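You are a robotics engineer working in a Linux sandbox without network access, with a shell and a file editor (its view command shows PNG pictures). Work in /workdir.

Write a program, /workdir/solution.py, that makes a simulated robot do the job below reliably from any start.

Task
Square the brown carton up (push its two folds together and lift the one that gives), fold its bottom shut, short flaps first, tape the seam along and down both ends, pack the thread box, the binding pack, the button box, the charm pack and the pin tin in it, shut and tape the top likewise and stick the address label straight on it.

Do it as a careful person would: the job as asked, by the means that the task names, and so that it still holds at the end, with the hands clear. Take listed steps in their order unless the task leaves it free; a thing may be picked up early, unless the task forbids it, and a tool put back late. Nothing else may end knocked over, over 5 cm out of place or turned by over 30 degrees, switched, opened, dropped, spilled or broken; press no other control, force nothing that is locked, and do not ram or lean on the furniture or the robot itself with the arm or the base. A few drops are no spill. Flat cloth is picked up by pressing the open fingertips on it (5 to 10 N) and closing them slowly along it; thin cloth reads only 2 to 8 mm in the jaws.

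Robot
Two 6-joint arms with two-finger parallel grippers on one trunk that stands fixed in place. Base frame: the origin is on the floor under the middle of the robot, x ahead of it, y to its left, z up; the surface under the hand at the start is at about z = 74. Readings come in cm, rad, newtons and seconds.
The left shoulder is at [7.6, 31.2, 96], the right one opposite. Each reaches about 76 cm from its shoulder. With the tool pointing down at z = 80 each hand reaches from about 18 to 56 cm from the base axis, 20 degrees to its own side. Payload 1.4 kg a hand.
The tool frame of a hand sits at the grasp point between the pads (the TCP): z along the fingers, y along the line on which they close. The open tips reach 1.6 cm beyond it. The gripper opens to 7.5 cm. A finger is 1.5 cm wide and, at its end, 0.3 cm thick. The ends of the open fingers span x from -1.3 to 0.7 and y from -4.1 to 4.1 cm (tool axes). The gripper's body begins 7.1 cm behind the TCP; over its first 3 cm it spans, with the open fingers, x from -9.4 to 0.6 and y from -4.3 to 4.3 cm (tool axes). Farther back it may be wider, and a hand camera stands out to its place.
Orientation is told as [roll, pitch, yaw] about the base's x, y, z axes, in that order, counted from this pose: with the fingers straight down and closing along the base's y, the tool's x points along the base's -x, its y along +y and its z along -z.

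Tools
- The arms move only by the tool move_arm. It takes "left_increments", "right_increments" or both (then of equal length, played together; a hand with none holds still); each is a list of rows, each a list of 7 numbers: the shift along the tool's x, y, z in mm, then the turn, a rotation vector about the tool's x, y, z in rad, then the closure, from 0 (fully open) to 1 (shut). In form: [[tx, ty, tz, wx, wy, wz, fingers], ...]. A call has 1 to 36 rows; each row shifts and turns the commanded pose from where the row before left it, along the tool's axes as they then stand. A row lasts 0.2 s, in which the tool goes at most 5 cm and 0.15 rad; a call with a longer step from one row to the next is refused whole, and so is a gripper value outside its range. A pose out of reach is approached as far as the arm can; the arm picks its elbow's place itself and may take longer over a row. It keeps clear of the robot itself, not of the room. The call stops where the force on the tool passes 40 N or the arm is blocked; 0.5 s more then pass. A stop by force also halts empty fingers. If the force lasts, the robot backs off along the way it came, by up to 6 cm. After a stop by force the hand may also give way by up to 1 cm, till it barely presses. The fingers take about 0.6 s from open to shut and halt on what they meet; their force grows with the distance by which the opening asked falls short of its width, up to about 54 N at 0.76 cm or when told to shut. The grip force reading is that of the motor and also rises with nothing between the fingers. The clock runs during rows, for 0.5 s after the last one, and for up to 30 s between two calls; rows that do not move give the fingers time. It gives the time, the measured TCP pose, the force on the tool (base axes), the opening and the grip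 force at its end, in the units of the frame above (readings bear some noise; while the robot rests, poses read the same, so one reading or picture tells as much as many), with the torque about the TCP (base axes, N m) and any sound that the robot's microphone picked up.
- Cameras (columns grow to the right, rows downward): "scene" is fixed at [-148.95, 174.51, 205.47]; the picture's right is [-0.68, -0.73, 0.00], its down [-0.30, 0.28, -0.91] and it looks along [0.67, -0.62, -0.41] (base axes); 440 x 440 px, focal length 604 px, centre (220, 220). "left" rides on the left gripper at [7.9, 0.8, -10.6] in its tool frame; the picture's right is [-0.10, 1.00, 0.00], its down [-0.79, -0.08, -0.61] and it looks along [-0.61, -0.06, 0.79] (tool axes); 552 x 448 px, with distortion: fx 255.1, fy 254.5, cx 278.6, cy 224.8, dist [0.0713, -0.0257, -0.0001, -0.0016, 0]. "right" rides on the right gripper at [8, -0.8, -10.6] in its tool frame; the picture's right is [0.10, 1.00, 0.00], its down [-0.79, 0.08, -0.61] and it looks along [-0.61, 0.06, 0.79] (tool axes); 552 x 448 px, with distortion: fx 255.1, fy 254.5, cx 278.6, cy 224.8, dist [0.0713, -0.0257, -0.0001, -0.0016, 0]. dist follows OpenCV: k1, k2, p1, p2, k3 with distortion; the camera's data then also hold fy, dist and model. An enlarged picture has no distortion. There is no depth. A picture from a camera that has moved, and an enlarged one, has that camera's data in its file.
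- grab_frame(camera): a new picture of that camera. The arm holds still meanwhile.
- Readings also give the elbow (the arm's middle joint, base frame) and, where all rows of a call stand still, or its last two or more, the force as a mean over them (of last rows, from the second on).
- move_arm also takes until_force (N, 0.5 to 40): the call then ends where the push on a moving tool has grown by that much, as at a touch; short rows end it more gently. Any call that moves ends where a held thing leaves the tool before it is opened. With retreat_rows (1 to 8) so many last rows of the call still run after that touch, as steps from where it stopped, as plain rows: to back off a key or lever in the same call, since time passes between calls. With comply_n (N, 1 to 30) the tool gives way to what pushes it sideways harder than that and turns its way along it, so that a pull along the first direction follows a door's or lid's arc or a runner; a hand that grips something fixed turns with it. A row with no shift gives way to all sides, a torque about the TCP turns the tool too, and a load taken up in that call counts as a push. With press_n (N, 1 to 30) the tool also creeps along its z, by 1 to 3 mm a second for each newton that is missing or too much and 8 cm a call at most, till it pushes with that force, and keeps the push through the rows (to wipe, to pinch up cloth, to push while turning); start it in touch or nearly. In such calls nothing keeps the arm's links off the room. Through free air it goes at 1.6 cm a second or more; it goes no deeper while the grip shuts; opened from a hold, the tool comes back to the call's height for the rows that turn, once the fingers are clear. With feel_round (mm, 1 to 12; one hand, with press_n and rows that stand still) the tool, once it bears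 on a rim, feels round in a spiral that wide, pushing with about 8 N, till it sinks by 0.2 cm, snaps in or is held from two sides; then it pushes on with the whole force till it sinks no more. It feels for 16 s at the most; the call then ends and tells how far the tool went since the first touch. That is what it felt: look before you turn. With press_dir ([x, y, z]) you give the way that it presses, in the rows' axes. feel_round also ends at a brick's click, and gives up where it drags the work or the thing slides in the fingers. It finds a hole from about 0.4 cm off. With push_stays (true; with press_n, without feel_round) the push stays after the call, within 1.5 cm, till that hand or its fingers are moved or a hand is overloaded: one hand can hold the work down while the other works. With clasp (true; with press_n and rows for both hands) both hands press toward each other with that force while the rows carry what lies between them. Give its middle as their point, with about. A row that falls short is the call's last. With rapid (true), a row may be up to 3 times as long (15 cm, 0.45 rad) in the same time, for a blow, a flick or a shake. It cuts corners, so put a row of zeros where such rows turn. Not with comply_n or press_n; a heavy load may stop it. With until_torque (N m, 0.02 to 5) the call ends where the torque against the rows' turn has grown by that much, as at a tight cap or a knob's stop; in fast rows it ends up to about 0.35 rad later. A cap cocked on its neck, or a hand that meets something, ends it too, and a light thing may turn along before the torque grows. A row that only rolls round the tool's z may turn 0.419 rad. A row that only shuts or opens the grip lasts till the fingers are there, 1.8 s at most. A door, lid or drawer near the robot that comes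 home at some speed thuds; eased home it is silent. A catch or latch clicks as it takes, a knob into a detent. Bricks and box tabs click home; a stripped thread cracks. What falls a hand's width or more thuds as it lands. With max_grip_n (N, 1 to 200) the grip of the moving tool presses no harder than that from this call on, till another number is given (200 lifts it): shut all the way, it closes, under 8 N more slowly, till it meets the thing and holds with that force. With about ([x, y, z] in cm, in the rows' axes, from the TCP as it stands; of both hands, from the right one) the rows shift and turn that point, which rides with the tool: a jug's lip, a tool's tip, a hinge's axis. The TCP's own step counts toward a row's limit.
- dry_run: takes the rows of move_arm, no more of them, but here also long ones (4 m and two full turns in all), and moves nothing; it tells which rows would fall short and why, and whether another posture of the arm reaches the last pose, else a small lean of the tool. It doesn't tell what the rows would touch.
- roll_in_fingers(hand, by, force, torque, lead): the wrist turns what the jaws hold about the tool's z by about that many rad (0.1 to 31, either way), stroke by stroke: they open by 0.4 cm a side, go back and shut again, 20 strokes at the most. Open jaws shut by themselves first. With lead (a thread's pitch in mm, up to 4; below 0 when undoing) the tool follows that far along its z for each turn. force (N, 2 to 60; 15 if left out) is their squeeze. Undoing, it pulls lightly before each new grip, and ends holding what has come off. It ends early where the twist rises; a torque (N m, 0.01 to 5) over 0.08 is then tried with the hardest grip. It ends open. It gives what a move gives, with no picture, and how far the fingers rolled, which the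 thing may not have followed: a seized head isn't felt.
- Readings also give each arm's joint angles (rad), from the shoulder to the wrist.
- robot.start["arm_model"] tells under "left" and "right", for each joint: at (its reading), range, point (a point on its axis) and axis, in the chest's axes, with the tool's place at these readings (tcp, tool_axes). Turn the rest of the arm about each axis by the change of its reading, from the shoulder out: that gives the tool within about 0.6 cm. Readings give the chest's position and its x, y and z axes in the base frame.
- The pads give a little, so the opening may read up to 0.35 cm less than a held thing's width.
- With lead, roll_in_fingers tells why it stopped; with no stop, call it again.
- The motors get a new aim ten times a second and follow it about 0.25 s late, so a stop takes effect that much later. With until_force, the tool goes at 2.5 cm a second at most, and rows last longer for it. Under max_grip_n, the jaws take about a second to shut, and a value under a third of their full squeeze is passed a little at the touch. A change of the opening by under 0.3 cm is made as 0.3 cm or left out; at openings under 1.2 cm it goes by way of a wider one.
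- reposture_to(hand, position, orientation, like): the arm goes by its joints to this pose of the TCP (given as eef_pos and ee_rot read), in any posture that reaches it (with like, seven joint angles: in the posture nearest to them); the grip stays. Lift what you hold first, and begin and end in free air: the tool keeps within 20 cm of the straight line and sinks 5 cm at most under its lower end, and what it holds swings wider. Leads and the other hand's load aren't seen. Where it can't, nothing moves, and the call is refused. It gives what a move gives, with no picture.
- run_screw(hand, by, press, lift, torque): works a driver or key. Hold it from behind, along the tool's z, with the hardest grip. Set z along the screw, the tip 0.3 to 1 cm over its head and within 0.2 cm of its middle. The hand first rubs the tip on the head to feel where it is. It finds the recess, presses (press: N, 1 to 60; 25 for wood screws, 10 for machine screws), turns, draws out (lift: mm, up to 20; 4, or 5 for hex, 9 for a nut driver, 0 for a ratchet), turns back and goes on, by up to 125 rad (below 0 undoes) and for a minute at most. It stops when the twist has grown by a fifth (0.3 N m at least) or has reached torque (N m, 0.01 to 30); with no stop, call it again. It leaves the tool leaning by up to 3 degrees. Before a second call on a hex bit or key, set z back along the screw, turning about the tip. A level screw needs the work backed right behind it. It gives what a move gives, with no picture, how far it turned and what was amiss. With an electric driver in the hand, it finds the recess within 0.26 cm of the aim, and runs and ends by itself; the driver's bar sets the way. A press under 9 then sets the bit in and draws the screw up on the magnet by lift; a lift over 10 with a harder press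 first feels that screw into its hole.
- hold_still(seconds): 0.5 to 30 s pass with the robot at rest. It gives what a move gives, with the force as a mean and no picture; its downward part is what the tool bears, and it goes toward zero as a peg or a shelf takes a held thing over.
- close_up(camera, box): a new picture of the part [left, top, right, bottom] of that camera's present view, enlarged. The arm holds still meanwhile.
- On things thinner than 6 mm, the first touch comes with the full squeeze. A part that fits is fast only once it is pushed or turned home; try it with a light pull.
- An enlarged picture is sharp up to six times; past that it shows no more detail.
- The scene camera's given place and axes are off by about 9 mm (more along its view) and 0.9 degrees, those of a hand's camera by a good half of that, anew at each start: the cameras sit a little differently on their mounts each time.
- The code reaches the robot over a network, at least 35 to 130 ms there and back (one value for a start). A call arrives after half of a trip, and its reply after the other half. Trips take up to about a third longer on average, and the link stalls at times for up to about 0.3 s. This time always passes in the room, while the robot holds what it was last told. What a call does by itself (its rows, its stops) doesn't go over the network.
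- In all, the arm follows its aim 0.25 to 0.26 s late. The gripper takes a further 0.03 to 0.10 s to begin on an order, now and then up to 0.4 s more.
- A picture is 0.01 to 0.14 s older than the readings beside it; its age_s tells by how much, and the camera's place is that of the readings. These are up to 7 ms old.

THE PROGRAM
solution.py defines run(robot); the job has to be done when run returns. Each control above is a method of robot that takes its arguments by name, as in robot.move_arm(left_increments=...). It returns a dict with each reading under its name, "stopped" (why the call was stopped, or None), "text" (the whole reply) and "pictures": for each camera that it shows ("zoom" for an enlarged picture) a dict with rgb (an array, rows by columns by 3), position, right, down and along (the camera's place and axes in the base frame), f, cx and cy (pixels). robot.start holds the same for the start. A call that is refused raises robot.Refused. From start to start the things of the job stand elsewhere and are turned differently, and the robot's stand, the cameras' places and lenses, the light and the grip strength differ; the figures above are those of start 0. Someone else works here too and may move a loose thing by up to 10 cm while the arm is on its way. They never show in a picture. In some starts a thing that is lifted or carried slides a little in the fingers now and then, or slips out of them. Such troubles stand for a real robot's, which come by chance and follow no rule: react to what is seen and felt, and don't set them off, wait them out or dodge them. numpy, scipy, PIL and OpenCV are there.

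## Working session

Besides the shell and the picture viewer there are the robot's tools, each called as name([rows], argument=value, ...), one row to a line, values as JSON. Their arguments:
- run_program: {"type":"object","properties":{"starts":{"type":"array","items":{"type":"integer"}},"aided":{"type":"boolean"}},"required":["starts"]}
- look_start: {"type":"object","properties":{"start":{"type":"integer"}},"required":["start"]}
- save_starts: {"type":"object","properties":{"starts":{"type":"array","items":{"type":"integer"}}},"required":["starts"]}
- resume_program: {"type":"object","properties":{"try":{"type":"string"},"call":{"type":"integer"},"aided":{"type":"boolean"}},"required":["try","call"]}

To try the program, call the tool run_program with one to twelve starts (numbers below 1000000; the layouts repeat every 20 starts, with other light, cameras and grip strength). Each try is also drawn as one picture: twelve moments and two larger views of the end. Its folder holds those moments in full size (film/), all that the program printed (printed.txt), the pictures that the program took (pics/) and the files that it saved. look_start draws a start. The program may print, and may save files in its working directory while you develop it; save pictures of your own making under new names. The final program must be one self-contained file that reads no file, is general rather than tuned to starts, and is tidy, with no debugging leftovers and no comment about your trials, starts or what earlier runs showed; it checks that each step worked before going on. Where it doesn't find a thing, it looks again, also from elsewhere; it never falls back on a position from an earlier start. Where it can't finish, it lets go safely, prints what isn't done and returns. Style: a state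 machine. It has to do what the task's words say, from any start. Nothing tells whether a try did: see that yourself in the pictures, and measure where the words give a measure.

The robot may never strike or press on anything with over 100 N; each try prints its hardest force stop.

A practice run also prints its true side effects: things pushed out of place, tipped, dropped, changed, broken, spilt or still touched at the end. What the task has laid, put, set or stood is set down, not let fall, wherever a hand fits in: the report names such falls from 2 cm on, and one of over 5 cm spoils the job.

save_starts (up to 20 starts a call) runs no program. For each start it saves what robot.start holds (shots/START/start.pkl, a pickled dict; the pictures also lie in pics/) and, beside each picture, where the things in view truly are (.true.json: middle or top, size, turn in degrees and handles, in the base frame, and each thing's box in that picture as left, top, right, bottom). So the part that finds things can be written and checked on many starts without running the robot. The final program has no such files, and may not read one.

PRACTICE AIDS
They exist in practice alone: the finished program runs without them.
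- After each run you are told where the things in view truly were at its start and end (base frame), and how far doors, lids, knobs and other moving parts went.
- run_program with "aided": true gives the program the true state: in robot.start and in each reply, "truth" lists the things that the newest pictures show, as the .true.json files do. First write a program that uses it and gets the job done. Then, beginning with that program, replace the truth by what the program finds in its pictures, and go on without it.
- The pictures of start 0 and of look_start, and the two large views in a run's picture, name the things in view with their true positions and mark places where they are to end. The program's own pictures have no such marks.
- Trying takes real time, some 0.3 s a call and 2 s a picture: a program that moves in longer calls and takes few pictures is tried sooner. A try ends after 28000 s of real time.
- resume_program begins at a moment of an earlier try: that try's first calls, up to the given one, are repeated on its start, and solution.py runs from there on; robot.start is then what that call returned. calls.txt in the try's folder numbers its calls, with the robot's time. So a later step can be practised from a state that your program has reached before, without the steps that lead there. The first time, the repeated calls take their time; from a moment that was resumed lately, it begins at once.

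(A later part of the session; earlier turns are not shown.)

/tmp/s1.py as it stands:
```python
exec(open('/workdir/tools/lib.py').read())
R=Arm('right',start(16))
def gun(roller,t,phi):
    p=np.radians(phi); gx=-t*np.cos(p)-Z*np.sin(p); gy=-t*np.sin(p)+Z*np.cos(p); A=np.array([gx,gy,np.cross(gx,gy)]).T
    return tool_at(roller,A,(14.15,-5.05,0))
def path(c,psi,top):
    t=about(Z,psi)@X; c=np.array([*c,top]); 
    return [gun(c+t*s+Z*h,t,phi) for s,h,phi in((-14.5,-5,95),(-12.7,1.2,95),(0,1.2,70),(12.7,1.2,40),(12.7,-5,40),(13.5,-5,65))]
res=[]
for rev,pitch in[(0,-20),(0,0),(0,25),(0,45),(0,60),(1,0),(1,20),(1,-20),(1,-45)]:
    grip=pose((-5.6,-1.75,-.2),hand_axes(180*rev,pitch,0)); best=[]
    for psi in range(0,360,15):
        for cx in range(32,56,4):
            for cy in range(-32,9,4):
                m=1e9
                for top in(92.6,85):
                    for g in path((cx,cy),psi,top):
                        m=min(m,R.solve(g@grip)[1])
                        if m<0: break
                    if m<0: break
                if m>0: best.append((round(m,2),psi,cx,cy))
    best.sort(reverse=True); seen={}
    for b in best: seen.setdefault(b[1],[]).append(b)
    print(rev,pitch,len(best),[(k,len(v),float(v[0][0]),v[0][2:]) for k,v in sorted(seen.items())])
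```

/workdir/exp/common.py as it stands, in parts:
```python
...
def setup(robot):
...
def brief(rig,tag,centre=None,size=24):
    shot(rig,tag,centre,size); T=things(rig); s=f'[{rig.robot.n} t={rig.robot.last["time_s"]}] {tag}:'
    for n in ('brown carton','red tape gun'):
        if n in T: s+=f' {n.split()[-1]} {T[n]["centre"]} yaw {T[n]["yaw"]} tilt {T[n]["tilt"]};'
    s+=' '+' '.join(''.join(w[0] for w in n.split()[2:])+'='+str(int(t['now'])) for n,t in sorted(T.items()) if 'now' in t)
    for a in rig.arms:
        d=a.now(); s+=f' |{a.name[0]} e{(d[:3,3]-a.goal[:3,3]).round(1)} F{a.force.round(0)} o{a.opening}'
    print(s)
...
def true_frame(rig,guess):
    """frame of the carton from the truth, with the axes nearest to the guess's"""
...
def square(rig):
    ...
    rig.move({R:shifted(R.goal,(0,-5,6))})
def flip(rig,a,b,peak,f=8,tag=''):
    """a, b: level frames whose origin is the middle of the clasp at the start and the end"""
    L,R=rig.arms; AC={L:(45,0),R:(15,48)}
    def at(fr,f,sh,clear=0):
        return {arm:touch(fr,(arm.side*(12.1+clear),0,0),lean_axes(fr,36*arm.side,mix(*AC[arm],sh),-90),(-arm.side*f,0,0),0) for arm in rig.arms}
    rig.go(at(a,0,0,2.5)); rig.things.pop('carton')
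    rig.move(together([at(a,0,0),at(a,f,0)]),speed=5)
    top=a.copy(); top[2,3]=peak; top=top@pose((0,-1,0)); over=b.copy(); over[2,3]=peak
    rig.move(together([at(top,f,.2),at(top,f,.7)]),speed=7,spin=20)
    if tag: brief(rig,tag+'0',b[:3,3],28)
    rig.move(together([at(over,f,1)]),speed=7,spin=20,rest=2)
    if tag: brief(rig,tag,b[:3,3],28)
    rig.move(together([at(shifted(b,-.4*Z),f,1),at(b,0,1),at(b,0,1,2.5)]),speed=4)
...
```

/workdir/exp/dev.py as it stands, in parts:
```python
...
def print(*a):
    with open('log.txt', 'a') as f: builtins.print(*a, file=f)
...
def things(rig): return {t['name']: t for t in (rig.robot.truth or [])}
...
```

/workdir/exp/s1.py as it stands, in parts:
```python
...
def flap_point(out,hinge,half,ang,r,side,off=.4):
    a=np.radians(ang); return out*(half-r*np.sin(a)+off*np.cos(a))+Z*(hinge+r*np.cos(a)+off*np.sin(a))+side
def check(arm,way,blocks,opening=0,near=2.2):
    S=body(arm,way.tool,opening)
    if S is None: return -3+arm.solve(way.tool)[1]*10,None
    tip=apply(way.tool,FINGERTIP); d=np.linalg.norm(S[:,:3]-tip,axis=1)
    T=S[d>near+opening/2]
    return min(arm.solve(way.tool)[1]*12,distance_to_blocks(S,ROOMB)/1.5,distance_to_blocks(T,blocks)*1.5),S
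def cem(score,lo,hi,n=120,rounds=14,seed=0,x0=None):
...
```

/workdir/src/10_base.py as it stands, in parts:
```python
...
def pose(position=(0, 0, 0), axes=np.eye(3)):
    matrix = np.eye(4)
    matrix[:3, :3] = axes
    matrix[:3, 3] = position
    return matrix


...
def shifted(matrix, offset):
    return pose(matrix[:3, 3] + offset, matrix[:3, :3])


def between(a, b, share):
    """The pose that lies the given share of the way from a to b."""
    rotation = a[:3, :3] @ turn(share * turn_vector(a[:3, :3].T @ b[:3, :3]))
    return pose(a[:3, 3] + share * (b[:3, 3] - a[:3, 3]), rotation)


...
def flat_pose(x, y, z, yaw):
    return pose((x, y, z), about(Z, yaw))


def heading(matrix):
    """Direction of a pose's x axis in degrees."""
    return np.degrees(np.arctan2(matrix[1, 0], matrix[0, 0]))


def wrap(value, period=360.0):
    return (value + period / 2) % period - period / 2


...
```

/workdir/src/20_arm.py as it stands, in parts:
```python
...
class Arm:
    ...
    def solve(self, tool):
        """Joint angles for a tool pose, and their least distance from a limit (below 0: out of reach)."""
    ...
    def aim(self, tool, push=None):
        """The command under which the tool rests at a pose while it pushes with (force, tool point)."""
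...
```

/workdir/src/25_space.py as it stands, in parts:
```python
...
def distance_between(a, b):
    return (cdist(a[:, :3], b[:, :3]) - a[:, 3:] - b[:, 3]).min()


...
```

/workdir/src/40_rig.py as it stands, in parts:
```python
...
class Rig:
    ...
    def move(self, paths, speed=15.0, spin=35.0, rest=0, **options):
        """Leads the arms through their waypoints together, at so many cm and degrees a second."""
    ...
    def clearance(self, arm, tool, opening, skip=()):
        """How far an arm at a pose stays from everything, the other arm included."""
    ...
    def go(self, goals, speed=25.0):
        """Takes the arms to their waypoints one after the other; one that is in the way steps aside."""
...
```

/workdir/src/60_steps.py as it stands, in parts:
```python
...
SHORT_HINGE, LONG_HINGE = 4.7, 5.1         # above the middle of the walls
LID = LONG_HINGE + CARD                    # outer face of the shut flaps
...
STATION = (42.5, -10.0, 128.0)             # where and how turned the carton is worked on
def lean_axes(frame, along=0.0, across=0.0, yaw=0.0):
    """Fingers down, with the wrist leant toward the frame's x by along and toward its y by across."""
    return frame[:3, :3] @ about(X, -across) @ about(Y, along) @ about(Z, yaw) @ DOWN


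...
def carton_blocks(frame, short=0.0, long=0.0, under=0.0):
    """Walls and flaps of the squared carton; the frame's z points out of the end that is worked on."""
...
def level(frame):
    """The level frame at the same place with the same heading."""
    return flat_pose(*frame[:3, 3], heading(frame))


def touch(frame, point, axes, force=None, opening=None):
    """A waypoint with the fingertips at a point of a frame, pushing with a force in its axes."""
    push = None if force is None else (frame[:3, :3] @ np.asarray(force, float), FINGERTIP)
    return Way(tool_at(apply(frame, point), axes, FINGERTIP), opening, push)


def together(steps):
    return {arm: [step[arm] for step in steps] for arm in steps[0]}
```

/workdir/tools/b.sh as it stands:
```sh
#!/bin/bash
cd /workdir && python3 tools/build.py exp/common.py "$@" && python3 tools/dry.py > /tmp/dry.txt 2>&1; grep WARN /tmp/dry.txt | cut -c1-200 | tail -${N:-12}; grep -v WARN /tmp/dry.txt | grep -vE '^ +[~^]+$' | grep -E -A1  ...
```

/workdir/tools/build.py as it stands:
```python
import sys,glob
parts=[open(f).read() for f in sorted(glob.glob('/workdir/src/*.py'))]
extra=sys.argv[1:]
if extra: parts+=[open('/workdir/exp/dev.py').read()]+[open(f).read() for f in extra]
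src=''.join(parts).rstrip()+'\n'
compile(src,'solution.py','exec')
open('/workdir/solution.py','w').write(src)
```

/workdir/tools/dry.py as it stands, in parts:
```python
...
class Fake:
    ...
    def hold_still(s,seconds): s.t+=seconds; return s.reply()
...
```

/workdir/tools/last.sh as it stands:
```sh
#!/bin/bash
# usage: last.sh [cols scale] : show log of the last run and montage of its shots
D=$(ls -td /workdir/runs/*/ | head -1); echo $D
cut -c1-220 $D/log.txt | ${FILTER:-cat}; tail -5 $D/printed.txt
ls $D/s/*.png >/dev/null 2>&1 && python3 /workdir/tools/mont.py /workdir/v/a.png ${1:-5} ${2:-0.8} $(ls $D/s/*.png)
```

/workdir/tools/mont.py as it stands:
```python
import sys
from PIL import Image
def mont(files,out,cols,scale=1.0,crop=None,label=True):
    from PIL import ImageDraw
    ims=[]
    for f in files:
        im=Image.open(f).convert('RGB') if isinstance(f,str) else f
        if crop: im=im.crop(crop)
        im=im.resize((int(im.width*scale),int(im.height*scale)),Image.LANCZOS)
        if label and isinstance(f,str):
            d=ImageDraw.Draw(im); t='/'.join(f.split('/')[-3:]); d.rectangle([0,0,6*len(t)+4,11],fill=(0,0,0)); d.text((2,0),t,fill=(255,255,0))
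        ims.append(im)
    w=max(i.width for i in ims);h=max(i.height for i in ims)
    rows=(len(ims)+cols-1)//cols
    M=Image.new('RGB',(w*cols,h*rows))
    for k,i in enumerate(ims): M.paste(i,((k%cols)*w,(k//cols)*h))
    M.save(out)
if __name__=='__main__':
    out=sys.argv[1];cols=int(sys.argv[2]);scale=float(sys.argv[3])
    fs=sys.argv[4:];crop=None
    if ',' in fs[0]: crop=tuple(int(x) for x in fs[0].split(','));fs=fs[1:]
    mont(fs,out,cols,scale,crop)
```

run_program(starts=[16], aided=true)

```text
start 16: the program ran to its end; ended at 88 s after 61 calls; force stops 0; side effects: none; picture: runs/020_start16/film.png
truly, at the start (base frame, cm): brown carton middle [39.5, -8.5, 74.2], turned -90.0 degrees; thread box middle [56.0, 25.0, 76.1], turned -90.0 degrees; brown carton inside top [35.0, -8.5, 82.3], turned -90.0 degrees; binding pack middle [47.0, 25.0, 75.6], turned -90.0 degrees; button box middle [38.0, 26.0, 75.9], turned -90.0 degrees; charm pack middle [53.0, 14.3, 75.8], turned -90.0 degrees; pin tin middle [41.0, 14.5, 75.7], turned -90.0 degrees; address label middle [59.9, -31.0, 81.5], turned -90.0 degrees; brown carton front bottom flap middle [30.4, -8.5, 74.2], turned to 0.0 degrees (shut 90.0, open 0.0); brown carton left bottom flap middle [30.8, -5.0, 74.8], turned to 0.0 degrees (shut 90.0, open 0.0); brown carton left wall middle [39.5, -5.0, 74.8], turned to 2.0 degrees (shut 90.0, open 0.0); brown carton back bottom flap middle [30.4, -24.5, 75.1], turned to 0.0 degrees (shut 90.0, open 0.0); order board middle [47.0, 20.5, 74.3], turned -90.0 degrees; brown carton back wall middle [39.5, -24.5, 75.1], turned to 178.0 degrees (shut 90.0, open 0.0); brown carton right bottom flap middle [30.8, -28.0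, 74.5], turned to -0.0 degrees (shut 90.0, open 0.0); brown carton right wall middle [39.5, -28.0, 74.5], turned to 2.0 degrees (shut 90.0, open 0.0)
truly, at the end (base frame, cm): brown carton middle [39.7, -8.5, 74.2], turned -90.0 degrees; thread box middle [56.0, 25.0, 76.1], turned -90.0 degrees; brown carton inside top [35.3, -8.6, 82.3], turned -90.0 degrees; binding pack middle [47.0, 25.0, 75.6], turned -90.0 degrees; button box middle [38.0, 26.0, 75.9], turned -90.0 degrees; charm pack middle [53.0, 14.3, 75.8], turned -90.0 degrees; pin tin middle [41.0, 14.5, 75.7], turned -90.0 degrees; address label middle [59.9, -31.0, 81.5], turned -90.0 degrees; brown carton left wall middle [39.7, -5.0, 74.8], turned to 2.0 degrees (shut 90.0, open 0.0); brown carton back wall middle [39.8, -24.5, 75.1], turned to 178.0 degrees (shut 90.0, open 0.0); brown carton right wall middle [39.9, -28.1, 74.5], turned to 2.0 degrees (shut 90.0, open 0.0); brown carton left top flap middle [48.4, -5.0, 74.8], turned to 0.0 degrees (shut 90.0, open 0.0); brown carton back top flap middle [49.0, -24.5, 75.1], turned to 0.0 degrees (shut 90.0, open 0.0); brown carton front top flap middle [48.9, -8.5, 74.2], turned to 0.1 degrees (shut 90.0, open 0.0); brown carton right top flap middle [48.6, -28.0, 74.5], turned to 0.0 degrees (shut 90.0, open 0.0); brown carton left bottom flap middle [30.9, -5.1, 74.8], turned to 0.2 degrees (shut 90.0, open 0.0)
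truly, parts that move: brown carton front bottom flap turns from 90 (shut) to 0 (open) degrees: 0 at the start, 0 to 0 on the way, 0 at the end; brown carton left bottom flap turns from 90 (shut) to 0 (open) degrees: 0 at the start, 0 to 0.4 on the way, 0.2 at the end; brown carton left wall turns from 90 (shut) to 0 (open) degrees: 2 at the start, 2 to 2 on the way, 2 at the end; brown carton back bottom flap turns from 90 (shut) to 0 (open) degrees: 0 at the start, 0 to 0.6 on the way, 0.6 at the end; brown carton back wall turns from 90 (shut) to 0 (open) degrees: 178 at the start, 178 to 178 on the way, 178 at the end; brown carton right bottom flap turns from 90 (shut) to 0 (open) degrees: -0 at the start, -0.1 to -0 on the way, -0.1 at the end; brown carton right wall turns from 90 (shut) to 0 (open) degrees: 2 at the start, 2 to 2 on the way, 2 at the end; brown carton right top flap turns from 90 (shut) to 0 (open) degrees: -0 at the start, -0 to -0 on the way, 0 at the end
```

```bash
cd /workdir; tools/last.sh 5 0.7
```

```text
/workdir/runs/020_start16/
cal [np.int64(7), np.int64(6)] [-0.    5.97  5.54] [array([-0.03, -0.98, -0.25, -1.71, -0.56, -4.63]), array([-0.71, -0.48, -0.64, -1.16, -2.96,  0.17])]
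side45:  | -3/9 e-0.9 3/9 e0.6 | -4/8 e-0.8 3/8 e0.8 | -4/8 e-0.8 3/9 e0.8
side25:  | -4/10 e-1.4 5/8 e1.3 | -7/7 e-2.4 5/7 e1.9 | -6/7 e-2.3 5/7 e2.1
side10:  | -3/9 e-1.7 4/9 e1.5 | -6/9 e-3.0 5/8 e2.5 | -6/7 e-3.4 5/7 e2.7
p45:  | -1/12 e-0.2 1/11 e0.1 | -1/12 e-0.1 1/11 e0.0 | -1/12 e0.0 0/11 e0.1
p55:  | -3/13 e-2.3 5/17 e1.7 | -3/12 e-2.3 6/16 e1.8 | -3/12 e-2.2 5/16 e1.8
   ! 59 stopped in row 6 (left hand): the arm was blocked (hand on something outside); the commanded pose is now the measured one
corner an arm was stopped: stopped in row 6 (left hand): the arm was blocked (hand on something outside); the commanded pose is now the measured one
```

```bash
cd /workdir
cat > exp/s5.py <<'EOF'
exec(open('/workdir/exp/s1.py').read())
import sys
STEPS=((0,6.3,0,2.2),(0,6.3,0,.4),(45,6.3,.35,.4),(90,5.8,.7,.4),(135,5,1,.4),(135,6,1,.4))
def ways(arm,p,K,ang,r,sh,off):
    s=arm.side; return touch(K,flap_point(s*X,4.7,11.675,ang,r,p[5]*Y,off),lean_axes(K,s*(p[0]+sh*(p[1]-p[0])),p[2]+sh*(p[3]-p[2]),-90+s*p[4]))
def score(p):
    worst=9
    for zc in (87.1,79.5):
        K=flat_pose(40,-8,zc,90)
        for st in STEPS:
            (a,A),(b,B)=[check(arm,ways(arm,p,K,*st),carton_blocks(K,st[0],0)) for arm in(L,R)]; worst=min(worst,a,b)
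            if worst<-2: return worst
            worst=min(worst,distance_between(A,B)/1.2)
    return worst
for lo,hi in(((-130,-50),(-50,0)),((0,50),(50,130)))[int(sys.argv[1])]:
    v,p=cem(score,(10,-10,-20,-20,lo,-4),(45,35,45,45,hi,4),n=80,rounds=14); print(round(v,2),p)
EOF
export OMP_NUM_THREADS=1 OPENBLAS_NUM_THREADS=1; python3 exp/s5.py 0 & python3 exp/s5.py 1; wait
```

```text
1.55 [31.3  1.2  3.3  2.9  9.7  4. ]
-0.2 [41.  16.5 -1.9 17.3 50.   1.8]
0.8 [ 41.7  13.7  -3.   -3.6 -50.    3.6]
1.27 [ 30.7   9.1  31.1  -6.5 -29.    4. ]
```

```bash
cd /workdir; python3 - <<'EOF'
s=open('exp/common.py').read()
s=s[:s.index('def flip(')]+'''A=(40,-8,90)
def mix(a,b,s): return np.array(a,float)+s*(np.array(b,float)-np.array(a,float))
def clasp(rig,fr,f,across,clear=0,along=45):
    return {arm:touch(fr,(arm.side*(12.1+clear),0,0),lean_axes(fr,along*arm.side,across,-90),(-arm.side*f,0,0),0) for arm in rig.arms}
def flip(rig,a,b,peak,f=10,tag=''):
    """a, b: level frames whose origin is the middle of the clasp at the start and the end"""
    rig.go(clasp(rig,a,0,45,2.5)); rig.things.pop('carton')
    rig.move(together([clasp(rig,a,0,45),clasp(rig,a,f,45)]),speed=5)
    low=b.copy(); low[2,3]=a[2,3]+2; over=b.copy(); over[2,3]=peak
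    rig.move(together([clasp(rig,shifted(a,1.5*Z),f,45),clasp(rig,low,f,45),clasp(rig,over,f,12)]),speed=7,spin=20,rest=2)
    if tag: brief(rig,tag,b[:3,3],28)
    rig.move(together([clasp(rig,shifted(b,-.6*Z),f,12),clasp(rig,b,0,12),clasp(rig,b,0,12,2.5)]),speed=4)
def flip1(rig):
    K=true_frame(rig,pose((39.5,-8.5,82.4),np.array([Y,-Z,-X]).T)); a=level(K)@pose((0,3.5,0)); rig.things['carton']=carton_blocks(K)
    flip(rig,a,flat_pose(A[0],A[1],90.6,A[2]),94,tag='hang')
    return true_frame(rig,flat_pose(A[0],A[1],87.1,A[2]))
def carry(rig,K,to,f=12):
    rig.things['carton']=carton_blocks(K,90); a=level(K)@pose((0,0,2)); b=flat_pose(to[0],to[1],a[2,3],to[2])
    rig.go(clasp(rig,a,0,45,2.5,37)); rig.things.pop('carton')
    rig.move(together([clasp(rig,*p,37) for p in((a,0,45,0),(a,f,45,0),(shifted(a,Z),f,45,0),(shifted(b,Z),f,45,0),(shifted(b,-.4*Z),f,45,0),(b,0,45,0),(b,0,45,2.5))]),speed=5,spin=15)
    return true_frame(rig,b@pose((0,0,-2)))
def flap_point(out,ang,r,off=.4):
    short=abs(out[0])>.5; hinge,half=(SHORT_HINGE,11.675) if short else (LONG_HINGE,8.175); a=np.radians(ang)
    return out*(half-r*np.sin(a)+off*np.cos(a))+Z*(hinge+r*np.cos(a)+off*np.sin(a))
def flap_force(out,ang,r,share=1):
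    M=28 if abs(out[0])>.5 else 40; a=np.radians(ang)
    return -(out*np.cos(a)+Z*np.sin(a))*M/r*min(1,ang/45+.1)*share
def shorts(rig,K,log=False,hold=20):
    def at(ang,r,off=.4,share=1): return {a:touch(K,flap_point(a.side*X,ang,r,off)+3.7*Y,lean_axes(K,a.side*(32-28*ang/135),3,-90+8*a.side),flap_force(a.side*X,ang,r,share),0) for a in rig.arms}
    rig.things['carton']=carton_blocks(K); rig.go(at(0,6.3,2.5,0)); rig.things.pop('carton')
    for s in((0,6.3),(22,6.3),(45,6.3),(68,6.1),(90,5.8),(112,5.6),(135,5.5)):
        rig.move(at(*s),speed=6)
        if log and s[0] in(22,45,90,135): brief(rig,f'sh{s[0]}',K[:3,3],28)
    rig.robot.hold_still(seconds=hold)
    if log: brief(rig,'held',K[:3,3],28)
    rig.move(together([at(110,5.6,.4,.4),at(88,5.8,.4,0),at(80,5.8,3,0)]),speed=8)
    if log: brief(rig,'shorts',K[:3,3],28)
def longs(rig,K,log=False):
    L,R=rig.arms; P={L:((32,-45,150),(36,-8,165)),R:((-3,50,-78),(-30,18,-78))}; S={L:6.5,R:0}
    def at(ang,r,off=.4,share=1):
        sh=ang/90; return {a:touch(K,flap_point(-a.side*Y,ang,r,off)+(6.5+sh**2*(S[a]-6.5))*X,lean_axes(K,*mix(*P[a],sh)),flap_force(-a.side*Y,ang,r,share),0) for a in rig.arms}
    rig.things['carton']=carton_blocks(K,85); rig.go(at(0,6.3,2,0)); rig.things.pop('carton')
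    for s in((0,6.3),(22,6.3),(45,6.3),(68,6),(92,5.2)):
        rig.move(at(*s),speed=6)
        if log and s[0] in(45,68,92): brief(rig,f'lo{s[0]}',K[:3,3],28)
    rig.robot.hold_still(seconds=5)
    if log: brief(rig,'held',K[:3,3],28)
    ax=lean_axes(K,36,-8,175)
    rig.move({L:[touch(K,(6.5,-3+k*3,LID+k*.4),ax,(0,0,-8),5.7*k) for k in(.2,.4,.6,.8,1)]+[touch(K,(6.5,0,LID),lean_axes(K,40,0,180),(0,0,-18),5.7)]},speed=2.5)
    if log: brief(rig,'straddle',K[:3,3],28)
    rig.move({R:[at(90,5.2,.4,0)[R],at(90,5.2,4,0)[R]]})
    if log: brief(rig,'longs',K[:3,3],28)
'''
open('exp/common.py','w').write(s)
EOF
cat > exp/e12.py <<'EOF'
def run(robot):
    rig=setup(robot);L,R=rig.arms
    square(rig); K=flip1(rig); brief(rig,'up',K[:3,3],28); print(K[:3,3],heading(K))
    shorts(rig,K,True); K=true_frame(rig,K); K=carry(rig,K,STATION); brief(rig,'carried',K[:3,3],28);print(K[:3,3],heading(K)); longs(rig,K,True)
EOF
tools/b.sh exp/e12.py
```

```text
WARN [('run', 873), ('square', 808)] {'left items': -0.0}
WARN [('run', 873), ('square', 813)] {'left items': -0.0}
WARN [('run', 873), ('square', 814)] {'left items': -0.0}
WARN [('run', 874), ('longs', 862)] {'arms': 0.1}
dry ok, t=150
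```

run_program(starts=[16], aided=true)

```text
start 16: the program crashed; ended at 70 s after 38 calls; force stops 0; side effects: none; picture: runs/021_start16/film.png
truly, at the start (base frame, cm): brown carton middle [39.5, -8.5, 74.2], turned -90.0 degrees; thread box middle [56.0, 25.0, 76.1], turned -90.0 degrees; brown carton inside top [35.0, -8.5, 82.3], turned -90.0 degrees; binding pack middle [47.0, 25.0, 75.6], turned -90.0 degrees; button box middle [38.0, 26.0, 75.9], turned -90.0 degrees; charm pack middle [53.0, 14.3, 75.8], turned -90.0 degrees; pin tin middle [41.0, 14.5, 75.7], turned -90.0 degrees; address label middle [59.9, -31.0, 81.5], turned -90.0 degrees; brown carton front bottom flap middle [30.4, -8.5, 74.2], turned to 0.0 degrees (shut 90.0, open 0.0); brown carton left bottom flap middle [30.8, -5.0, 74.8], turned to 0.0 degrees (shut 90.0, open 0.0); brown carton left wall middle [39.5, -5.0, 74.8], turned to 2.0 degrees (shut 90.0, open 0.0); brown carton back bottom flap middle [30.4, -24.5, 75.1], turned to 0.0 degrees (shut 90.0, open 0.0); order board middle [47.0, 20.5, 74.3], turned -90.0 degrees; brown carton back wall middle [39.5, -24.5, 75.1], turned to 178.0 degrees (shut 90.0, open 0.0); brown carton right bottom flap middle [30.8, -28.0, 74.5], turned to -0.0 degrees (shut 90.0, open 0.0); brown carton right wall middle [39.5, -28.0, 74.5], turned to 2.0 degrees (shut 90.0, open 0.0)
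truly, at the end (base frame, cm): brown carton middle [34.3, -8.9, 87.1], turned -66.0 degrees; thread box middle [56.0, 25.0, 76.1], turned -90.0 degrees; brown carton inside top [41.7, -5.5, 91.6], turned -66.0 degrees; binding pack middle [47.0, 25.0, 75.6], turned -90.0 degrees; button box middle [38.0, 26.0, 75.9], turned -90.0 degrees; charm pack middle [53.0, 14.3, 75.8], turned -90.0 degrees; pin tin middle [41.0, 14.5, 75.7], turned -90.0 degrees; address label middle [59.9, -31.0, 81.5], turned -90.0 degrees; brown carton left bottom flap middle [37.7, 1.6, 95.9], turned to 0.0 degrees (shut 90.0, open 0.0); brown carton left wall middle [37.7, 1.6, 87.1], turned to 63.5 degrees (shut 90.0, open 0.0); brown carton front bottom flap middle [34.3, -8.9, 96.3], turned to 0.1 degrees (shut 90.0, open 0.0); brown carton left top flap middle [37.7, 1.6, 78.4], turned to -0.0 degrees (shut 90.0, open 0.0); brown carton back bottom flap middle [50.6, -9.3, 96.3], turned to -0.0 degrees (shut 90.0, open 0.0); brown carton front top flap middle [34.3, -8.9, 78.0], turned to 0.1 degrees (shut 90.0, open 0.0); brown carton right bottom flap middle [47.2, -19.7, 95.9], turned to 0.0 degrees (shut 90.0, open 0.0); brown carton back wall middle [50.6, -9.3, 87.1], turned to 116.5 degrees (shut 90.0, open 0.0)
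truly, parts that move: brown carton front bottom flap turns from 90 (shut) to 0 (open) degrees: 0 at the start, 0 to 0.1 on the way, 0.1 at the end; brown carton left bottom flap turns from 90 (shut) to 0 (open) degrees: 0 at the start, 0 to 0 on the way, 0 at the end; brown carton left wall turns from 90 (shut) to 0 (open) degrees: 2 at the start, 2 to 93.4 on the way, 63.5 at the end; brown carton back bottom flap turns from 90 (shut) to 0 (open) degrees: 0 at the start, 0 to 0 on the way, -0 at the end; brown carton back wall turns from 90 (shut) to 0 (open) degrees: 178 at the start, 45 to 178 on the way, 116.5 at the end; brown carton right bottom flap turns from 90 (shut) to 0 (open) degrees: -0 at the start, -0 to -0 on the way, 0 at the end; brown carton right wall turns from 90 (shut) to 0 (open) degrees: 2 at the start, 2 to 135 on the way, 63.5 at the end; brown carton right top flap turns from 90 (shut) to 0 (open) degrees: -0 at the start, -0 to -0 on the way, -0 at the end
Traceback (most recent call last):
  File "solution.py", line 874, in run
    shorts(rig,K,True); K=true_frame(rig,K); K=carry(rig,K,STATION); brief(rig,'carried',K[:3,3],28);print(K[:3,3],heading(K)); longs(rig,K,True)
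    ~~~~~~^^^^^^^^^^^^
  File "solution.py", line 848, in shorts
    rig.things['carton']=carton_blocks(K); rig.go(at(0,6.3,2.5,0)); rig.things.pop('carton')
                                           ~~~~~~^^^^^^^^^^^^^^^^^
  File "solution.py", line 648, in go
    raise Trouble("no free way for the %s hand" % next(iter(waiting)).name)
<run_path>.Trouble: no free way for the right hand
```

```bash
cd /workdir; tools/last.sh 5 0.7
```

```text
/workdir/runs/021_start16/
cal [np.int64(7), np.int64(6)] [-0.    5.97  3.  ] [array([-0.11, -0.98, -0.13, -1.83, -0.5 , -4.65]), array([-0.73, -0.41, -0.74, -1.08, -2.91,  0.2 ])]
[34 t=61.8] hang: carton [31.1, -7.7, 87.8] yaw -87.0 tilt 79; bbf=0 fbf=0 lbf=0 ltf=0 lw=82 rbf=0 rtf=0 rw=82 |l e[-0.3 -0.4  0.2] F[-2.  8. -1.] o0.0 |r e[-0.2  0.7  0.2] F[-2. -8. -1.] o0.0
[36 t=65.3] up: carton [34.3, -8.9, 87.1] yaw -66.0 tilt 90; bw=116 fbf=0 lbf=0 ltf=0 lw=63 rbf=0 rtf=0 rw=63 |l e[-0.1  0.1 -0.1] F[ 4. -1. -0.] o0.0 |r e[-0.1  0.  -0. ] F[-2.  1. -1.] o0.0
[41.77 -5.57 87.08] 114.00000000000001
   no way right from ({'feeder': 16.2, 'items': 35.9, 'gun': 16.7, 'carton': 2.7, 'room': 12.3}, 29.8) to unreachable
   no way right from ({'feeder': 29.9, 'items': 55.1, 'gun': 18.6, 'carton': 18.8, 'room': 13.2}, 35.4) to unreachable
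    rig.things['carton']=carton_blocks(K); rig.go(at(0,6.3,2.5,0)); rig.things.pop('carton')
                                           ~~~~~~^^^^^^^^^^^^^^^^^
  File "solution.py", line 648, in go
    raise Trouble("no free way for the %s hand" % next(iter(waiting)).name)
<run_path>.Trouble: no free way for the right hand
```

View /workdir/v/a.png

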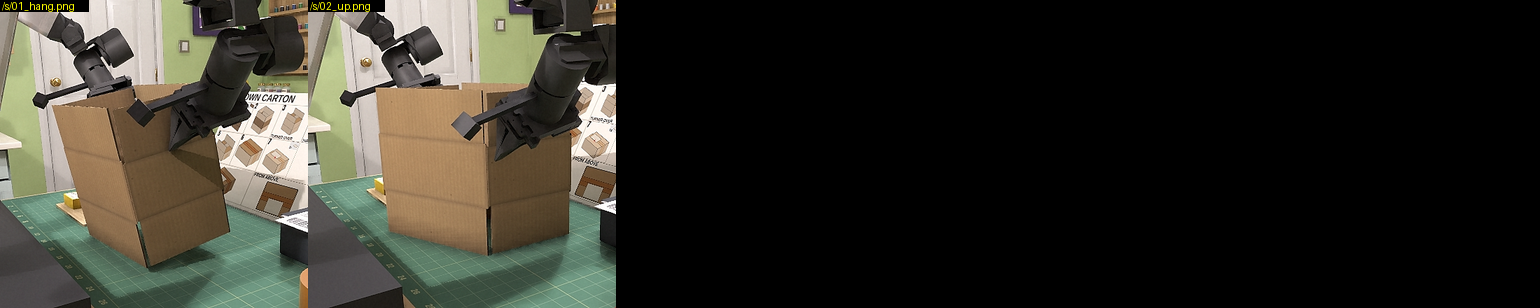

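```bash
cd /workdir
python3 - <<'EOF'
exec(open('/workdir/exp/s1.py').read())
AC=(-60,-45,-30,-15,0,15,30,45,60,75,90); print(AC)
for name,fr in(('start',flat_pose(36.2,-8,82.4,90)),('top',flat_pose(40,-8,94,90)),('B90',flat_pose(42.5,-10,90.4,128)),('B82',flat_pose(42.5,-10,82,128))):
  for arm in(L,R):
   if name in('start','top') and arm is R and name=='top': continue
   for yaw in(-90,90,0,180):
    print(name,arm.name,yaw,np.array([max(-1,min(arm.solve(w.tool)[1]*10,rig.clearance(arm,w.tool,0,['other arm']))) for ac in AC for w in[touch(fr,(arm.side*12.1,0,0),lean_axes(fr,65*arm.side,ac,yaw))]]))
EOF
```

```text
(-60, -45, -30, -15, 0, 15, 30, 45, 60, 75, 90)
start left -90 [-1.  -1.   0.7  2.8  4.7  4.9  4.8  3.9  1.3 -1.  -1. ]
start left 90 [-1 -1 -1 -1 -1 -1 -1 -1 -1 -1 -1]
start left 0 [-0.7 -1.  -1.  -1.  -1.  -1.  -0.4 -0.8 -1.  -1.  -1. ]
start left 180 [ 1.2  0.7  0.5  0.4  0.5  0.8  1.3  1.8 -1.  -1.  -1. ]
start right -90 [-1.  -1.   1.   3.   4.4  3.9  3.4  2.8  1.6 -0.3 -1. ]
start right 90 [-1 -1 -1 -1 -1 -1 -1 -1 -1 -1 -1]
start right 0 [-1.  -1.   1.5  1.9  1.2  0.6 -1.  -1.  -1.  -1.  -1. ]
start right 180 [-1.  -1.  -1.  -0.7  0.3  1.1  1.9  2.6  1.8  0.9 -1. ]
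top left -90 [-1.   2.7  3.4  4.   4.6  5.2  5.8  6.4  6.   4.9  1.5]
top left 90 [-1 -1 -1 -1 -1 -1 -1 -1 -1 -1 -1]
top left 0 [ 0.3  0.2 -1.  -1.  -1.   0.5  1.2  2.   2.9  3.  -1. ]
top left 180 [-1.   2.4  3.4  4.2  5.   5.8  6.6  5.3  4.   2.4 -1. ]
B90 left -90 [-1.  -1.   2.   4.2  4.2  4.   3.7  3.5  3.2  1.8 -1. ]
B90 left 90 [ 3.9  3.9  3.8  3.7  3.6  2.8  0.6 -1.  -1.  -1.  -1. ]
B90 left 0 [-1 -1 -1 -1 -1 -1 -1 -1 -1 -1 -1]
B90 left 180 [ 5.4  5.3  5.3  5.2  5.   4.8  4.5  4.3  2.4 -1.  -1. ]
B90 right -90 [-1 -1 -1 -1 -1 -1 -1 -1 -1 -1 -1]
B90 right 90 [-1 -1 -1 -1 -1 -1 -1 -1 -1 -1 -1]
B90 right 0 [-1 -1 -1 -1 -1 -1 -1 -1 -1 -1 -1]
B90 right 180 [-1 -1 -1 -1 -1 -1 -1 -1 -1 -1 -1]
B82 left -90 [-1.  -1.   0.6  2.4  3.1  2.9  2.2  0.6 -1.  -1.  -1. ]
B82 left 90 [-1.   0.8  2.6  1.4 -0.  -1.  -1.  -1.  -1.  -1.  -1. ]
B82 left 0 [-1 -1 -1 -1 -1 -1 -1 -1 -1 -1 -1]
B82 left 180 [ 1.7  3.5  3.8  3.7  3.8  3.   0.9 -1.  -1.  -1.  -1. ]
B82 right -90 [-1 -1 -1 -1 -1 -1 -1 -1 -1 -1 -1]
B82 right 90 [-1 -1 -1 -1 -1 -1 -1 -1 -1 -1 -1]
B82 right 0 [-1 -1 -1 -1 -1 -1 -1 -1 -1 -1 -1]
B82 right 180 [-1 -1 -1 -1 -1 -1 -1 -1 -1 -1 -1]
```

```bash
cd /workdir; python3 - <<'EOF'
s=open('exp/common.py').read()
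i=s.index('A=(40,-8,90)'); j=s.index('def flap_point')
s=s[:i]+'''A=(41.5,-9.5,90)
def mix(a,b,s): return np.array(a,float)+s*(np.array(b,float)-np.array(a,float))
def clasp(rig,fr,f,across,clear=0,along=66):
    return {arm:touch(fr,(arm.side*(12.0+clear),0,0),lean_axes(fr,along*arm.side,across,-90),(-arm.side*f,0,0),0) for arm in rig.arms}
def flip(rig,a,b,peak,f=7,tag='',s0=40,s1=-22):
    """a, b: level frames whose origin is the middle of the clasp at the start and the end"""
    rig.go(clasp(rig,a,0,s0,2.5)); rig.things.pop('carton')
    rig.move(together([clasp(rig,a,0,s0),clasp(rig,a,f,s0)]),speed=5)
    low=between(a,b,.3); low[2,3]=a[2,3]+3; over=b.copy(); over[2,3]=peak
    rig.move(together([clasp(rig,shifted(a,1.5*Z),f,s0),clasp(rig,low,f,s0-5),clasp(rig,over,f,s1)]),speed=7,spin=20,rest=2)
    if tag: brief(rig,tag,b[:3,3],28)
    rig.move(together([clasp(rig,shifted(b,-.4*Z),f,s1),clasp(rig,b,0,s1),clasp(rig,b,0,s1,2.5)]),speed=4)
def flip1(rig):
    K=true_frame(rig,pose((39.5,-8.5,82.4),np.array([Y,-Z,-X]).T)); a=level(K)@pose((0,3.0,0)); rig.things['carton']=carton_blocks(K)
    flip(rig,a,flat_pose(A[0],A[1],90.1,A[2]),93.5,tag='hang')
    return true_frame(rig,flat_pose(A[0],A[1],87.1,A[2]))
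def couple(rig,K,to,blocks,z=-2):
    a=level(K); b=flat_pose(to[0],to[1],a[2,3],to[2]); sg=np.sign(wrap(heading(b)-heading(a)))
    def at(fr,clear,f=0): return {arm:touch(fr,(arm.side*(12.1+clear),arm.side*sg*5.5,z),lean_axes(fr,33*arm.side,25 if arm.side>0 else 42,-90),(-arm.side*f,0,0),0) for arm in rig.arms}
    rig.things['carton']=blocks; rig.go(at(a,2.5)); rig.things.pop('carton')
    rig.move(together([at(a,0)]+[at(between(a,b,s),0,1.5) for s in(.25,.5,.75,1)]+[at(b,2.5)]),speed=5,spin=15)
    return true_frame(rig,b)
'''+s[j:]
open('exp/common.py','w').write(s)
EOF
sed -i 's/K=carry(rig,K,STATION)/K=couple(rig,K,(*K[:2,3],128),carton_blocks(K,90))/' exp/e12.py; tools/b.sh exp/e12.py; grep 'no way' /tmp/dry/log.txt
```

```text
WARN [('run', 874), ('square', 808)] {'left items': -0.0}
WARN [('run', 874), ('square', 813)] {'left items': -0.0}
WARN [('run', 874), ('square', 814)] {'left items': -0.0}
    f=Fake(); G['run'](f); print('dry ok, t=%.0f'%f.t)
  File "solution.py", line 874, in run
    square(rig); K=flip1(rig); brief(rig,'up',K[:3,3],28); print(K[:3,3],heading(K))
--
Trouble: the right hand cannot reach [ 40.6 -22.8  92.5] [-0.17  0.82  1.35  1.54  0.42 -0.41]
```

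```bash
cd /workdir; python3 - <<'EOF'
exec(open('/workdir/exp/s1.py').read())
AC=(-45,-30,-15,0,15,30,45,60,75); print(AC)
for x,y,h in((41.5,-9.5,90),(38,-9.5,90),(38,-9.5,80),(35,-9.5,90),(41.5,-9.5,100)):
 for z in(82.4,90,94):
  fr=flat_pose(x,y,z,h)
  for arm in(R,L):
    print((x,y,z,h),arm.name[0],np.array([max(-1,min(arm.solve(arm.aim(w.tool,w.push))[1]*10,rig.clearance(arm,w.tool,0,['other arm']))) for ac in AC for w in[touch(fr,(arm.side*12.1,0,0),lean_axes(fr,65*arm.side,ac,-90),(-7*arm.side,0,0))]]),end='  ')
  print()
EOF
```

```text
(-45, -30, -15, 0, 15, 30, 45, 60, 75)
(41.5, -9.5, 82.4, 90) r [-1.  -1.   1.5  3.7  3.3  2.7  2.1  1.4 -0.3]  (41.5, -9.5, 82.4, 90) l [-1.   0.7  2.8  4.3  4.9  3.8  1.8  0.2 -1. ]  
(41.5, -9.5, 90, 90) r [-1.  -1.  -1.   2.   3.3  2.7  2.1  1.4  0.8]  (41.5, -9.5, 90, 90) l [2.4 3.  3.7 4.3 5.  5.6 6.1 5.8 2.9]  
(41.5, -9.5, 94, 90) r [-1.  -1.  -1.   0.7  3.2  2.7  2.1  1.4  0.8]  (41.5, -9.5, 94, 90) l [2.4 3.  3.7 4.3 5.  5.6 6.1 6.6 4.8]  
(38, -9.5, 82.4, 90) r [-1.  -0.2  2.2  3.8  3.3  2.7  2.   1.3 -0.3]  (38, -9.5, 82.4, 90) l [-1.   0.7  2.8  4.5  4.9  4.8  3.9  1.6 -1. ]  
(38, -9.5, 90, 90) r [-1.  -1.   0.5  2.5  3.3  2.7  2.   1.3  0.6]  (38, -9.5, 90, 90) l [2.4 3.1 3.8 4.5 5.2 5.8 6.3 5.1 2.1]  
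(38, -9.5, 94, 90) r [-1.  -1.  -1.   1.2  3.3  2.7  2.   1.3  0.6]  (38, -9.5, 94, 90) l [2.4 3.1 3.8 4.5 5.2 5.8 6.5 5.6 4.3]  
(38, -9.5, 82.4, 80) r [-1.   0.1  3.1  3.4  3.2  2.9  2.6  1.6 -1. ]  (38, -9.5, 82.4, 80) l [-1.   0.7  2.8  3.6  3.9  3.3  1.2 -0.5 -1. ]  
(38, -9.5, 90, 80) r [-1.   1.7  3.6  3.4  3.2  2.9  2.6  2.3  1.8]  (38, -9.5, 90, 80) l [-1.   2.3  3.3  3.6  3.9  4.2  4.5  4.7  3.6]  
(38, -9.5, 94, 80) r [-1.   0.5  2.6  3.4  3.2  2.9  2.6  2.3  2.1]  (38, -9.5, 94, 80) l [-1.   1.2  3.3  3.6  3.9  4.2  4.5  4.7  4.9]  
(35, -9.5, 82.4, 90) r [-1.  -0.3  2.   3.9  3.4  2.7  2.   1.2 -0.3]  (35, -9.5, 82.4, 90) l [-1.   0.7  2.8  4.6  4.9  4.9  3.7  0.5 -1. ]  
(35, -9.5, 90, 90) r [-1.  -1.   1.   2.9  3.4  2.7  2.   1.2  0.3]  (35, -9.5, 90, 90) l [2.4 3.1 3.9 4.6 5.4 6.1 5.1 4.  1.4]  
(35, -9.5, 94, 90) r [-1.  -1.  -1.   1.5  3.3  2.7  2.   1.2  0.3]  (35, -9.5, 94, 90) l [2.4 3.1 3.9 4.6 5.4 6.1 5.8 4.5 3.4]  
(41.5, -9.5, 82.4, 100) r [-1.  -1.  -1.  -1.   2.2  3.   2.2  1.3 -0.3]  (41.5, -9.5, 82.4, 100) l [-1.   0.7  2.8  4.8  4.9  4.8  3.2  0.5 -1. ]  
(41.5, -9.5, 90, 100) r [-1.  -1.  -1.  -1.   0.1  2.2  2.2  1.3  0.3]  (41.5, -9.5, 90, 100) l [2.8 3.8 4.8 5.8 6.7 6.9 5.8 4.3 1.5]  
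(41.5, -9.5, 94, 100) r [-1.  -1.  -1.  -1.  -1.   0.9  2.2  1.3  0.3]  (41.5, -9.5, 94, 100) l [2.8 3.8 4.8 5.8 6.7 7.5 6.3 5.2 3.8]  
```

```bash
cd /workdir; sed -i 's/^A=(41.5,-9.5,90)/A=(41.5,-9,82)/; s/s0=40,s1=-22/s0=45,s1=-16/' exp/common.py; tools/b.sh exp/e12.py; grep 'no way' /tmp/dry/log.txt
```

```text
WARN [('run', 874), ('square', 808)] {'left items': -0.0}
WARN [('run', 874), ('square', 813)] {'left items': -0.0}
WARN [('run', 874), ('square', 814)] {'left items': -0.0}
WARN [('run', 875), ('couple', 839)] {'left plate': -1.3}
WARN [('travel_dev', 751), ('travel', 636)] {'left reach': 0.4, 'left plate': -0.5}
WARN [('travel_dev', 751), ('travel', 636)] {'right reach': 0.5}
WARN [('run', 875), ('longs', 863)] {'arms': 0.1}
dry ok, t=156
```

```bash
cd /workdir; sed -i 's/25 if arm.side>0 else 42/0 if arm.side>0 else 42/' exp/common.py; tools/b.sh exp/e12.py; grep 'no way' /tmp/dry/log.txt
```

```text
WARN [('run', 874), ('square', 808)] {'left items': -0.0}
WARN [('run', 874), ('square', 813)] {'left items': -0.0}
WARN [('run', 874), ('square', 814)] {'left items': -0.0}
WARN [('run', 875), ('longs', 863)] {'arms': 0.1}
dry ok, t=147
```

run_program(starts=[16], aided=true)

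```text
start 16: the program crashed; ended at 71 s after 37 calls; force stops 0; side effects: kit carton back is still touched; picture: runs/022_start16/film.png
truly, at the start (base frame, cm): brown carton middle [39.5, -8.5, 74.2], turned -90.0 degrees; thread box middle [56.0, 25.0, 76.1], turned -90.0 degrees; brown carton inside top [35.0, -8.5, 82.3], turned -90.0 degrees; binding pack middle [47.0, 25.0, 75.6], turned -90.0 degrees; button box middle [38.0, 26.0, 75.9], turned -90.0 degrees; charm pack middle [53.0, 14.3, 75.8], turned -90.0 degrees; pin tin middle [41.0, 14.5, 75.7], turned -90.0 degrees; address label middle [59.9, -31.0, 81.5], turned -90.0 degrees; brown carton front bottom flap middle [30.4, -8.5, 74.2], turned to 0.0 degrees (shut 90.0, open 0.0); brown carton left bottom flap middle [30.8, -5.0, 74.8], turned to 0.0 degrees (shut 90.0, open 0.0); brown carton left wall middle [39.5, -5.0, 74.8], turned to 2.0 degrees (shut 90.0, open 0.0); brown carton back bottom flap middle [30.4, -24.5, 75.1], turned to 0.0 degrees (shut 90.0, open 0.0); order board middle [47.0, 20.5, 74.3], turned -90.0 degrees; brown carton back wall middle [39.5, -24.5, 75.1], turned to 178.0 degrees (shut 90.0, open 0.0); brown carton right bottom flap middle [30.8, -28.0, 74.5], turned to -0.0 degrees (shut 90.0, open 0.0); brown carton right wall middle [39.5, -28.0, 74.5], turned to 2.0 degrees (shut 90.0, open 0.0)
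truly, at the end (base frame, cm): brown carton middle [39.4, -3.6, 74.2], turned -93.0 degrees; thread box middle [56.0, 25.0, 76.1], turned -90.0 degrees; brown carton inside top [35.0, -3.3, 82.3], turned -93.0 degrees; binding pack middle [47.0, 25.0, 75.6], turned -90.0 degrees; button box middle [38.0, 26.0, 75.9], turned -90.0 degrees; charm pack middle [53.0, 14.3, 75.8], turned -90.0 degrees; pin tin middle [41.0, 14.5, 75.7], turned -90.0 degrees; address label middle [59.9, -31.0, 81.5], turned -90.0 degrees; brown carton left wall middle [40.0, 7.1, 82.3], turned to 82.4 degrees (shut 90.0, open 0.0); brown carton left top flap middle [48.7, 6.6, 82.3], turned to -0.0 degrees (shut 90.0, open 0.0); brown carton back wall middle [39.3, -5.6, 90.4], turned to 97.6 degrees (shut 90.0, open 0.0); brown carton back top flap middle [48.5, -6.1, 90.4], turned to 0.1 degrees (shut 90.0, open 0.0); brown carton left bottom flap middle [31.3, 7.5, 82.3], turned to -0.0 degrees (shut 90.0, open 0.0); brown carton back bottom flap middle [30.2, -5.2, 90.4], turned to 0.0 degrees (shut 90.0, open 0.0); brown carton front top flap middle [48.6, -4.0, 74.2], turned to 0.9 degrees (shut 90.0, open 0.0); order board middle [47.0, 20.5, 74.3], turned -90.0 degrees
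truly, parts that move: brown carton front bottom flap turns from 90 (shut) to 0 (open) degrees: 0 at the start, 0 to 0.1 on the way, 0.1 at the end; brown carton left bottom flap turns from 90 (shut) to 0 (open) degrees: 0 at the start, 0 to 0 on the way, -0 at the end; brown carton left wall turns from 90 (shut) to 0 (open) degrees: 2 at the start, 2 to 93.4 on the way, 82.4 at the end; brown carton back bottom flap turns from 90 (shut) to 0 (open) degrees: 0 at the start, 0 to 0 on the way, 0 at the end; brown carton back wall turns from 90 (shut) to 0 (open) degrees: 178 at the start, 45 to 178 on the way, 97.6 at the end; brown carton right bottom flap turns from 90 (shut) to 0 (open) degrees: -0 at the start, -0 to -0 on the way, -0 at the end; brown carton right wall turns from 90 (shut) to 0 (open) degrees: 2 at the start, 2 to 135 on the way, 82.5 at the end; brown carton right top flap turns from 90 (shut) to 0 (open) degrees: -0 at the start, -0 to -0 on the way, -0 at the end
Traceback (most recent call last):
  File "solution.py", line 875, in run
    shorts(rig,K,True); K=true_frame(rig,K); K=couple(rig,K,(*K[:2,3],128),carton_blocks(K,90)); brief(rig,'carried',K[:3,3],28);print(K[:3,3],heading(K)); longs(rig,K,True)
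    ~~~~~~^^^^^^^^^^^^
  File "solution.py", line 849, in shorts
    rig.things['carton']=carton_blocks(K); rig.go(at(0,6.3,2.5,0)); rig.things.pop('carton')
                                           ~~~~~~^^^^^^^^^^^^^^^^^
  File "solution.py", line 648, in go
    raise Trouble("no free way for the %s hand" % next(iter(waiting)).name)
<run_path>.Trouble: no free way for the left hand
```

```bash
cd /workdir; tools/last.sh 5 0.7
```

```text
/workdir/runs/022_start16/
cal [np.int64(7), np.int64(6)] [-0.    0.88  3.  ] [array([-0.08, -0.95, -0.17, -1.79, -0.53, -4.65]), array([-0.74, -0.42, -0.61, -1.18, -2.91,  0.17])]
[34 t=63.5] hang: carton [39.4, -3.6, 74.2] yaw -93.0 tilt 0; bbf=0 btf=0 bw=105 ltf=0 lw=74 rbf=0 rtf=0 rw=74 |l e[-1.  -1.5  0.9] F[-3. -0. -0.] o0.0 |r e[0.2 1.4 1. ] F[-1.  1. -0.] o0.0
[36 t=66.7] up: carton [39.4, -3.6, 74.2] yaw -93.0 tilt 0; btf=0 bw=97 lbf=0 ltf=0 lw=82 rbf=0 rtf=0 rw=82 |l e[-0.2 -0.3  0.8] F[-2. -0.  1.] o0.0 |r e[0.1 0.1 0. ] F[-1.  1. -0.] o0.0
[39.47 -3.6  82.37] 87.00000000000001
   no way left from ({'feeder': 33.5, 'items': 10.2, 'gun': 47.2, 'carton': -0.4, 'room': 8.1}, 28.9) to unreachable
   no way right from ({'feeder': 10.8, 'items': 36.5, 'gun': 9.7, 'carton': 7.8, 'room': 9.5}, 28.9) to unreachable
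   no way left from ({'feeder': 33.5, 'items': 10.2, 'gun': 47.2, 'carton': -0.4, 'room': 8.1}, 45.6) to unreachable
   no way right from ({'feeder': 29.9, 'items': 55.1, 'gun': 18.6, 'carton': 26.0, 'room': 13.2}, 45.6) to unreachable
    rig.things['carton']=carton_blocks(K); rig.go(at(0,6.3,2.5,0)); rig.things.pop('carton')
                                           ~~~~~~^^^^^^^^^^^^^^^^^
  File "solution.py", line 648, in go
    raise Trouble("no free way for the %s hand" % next(iter(waiting)).name)
<run_path>.Trouble: no free way for the left hand
```

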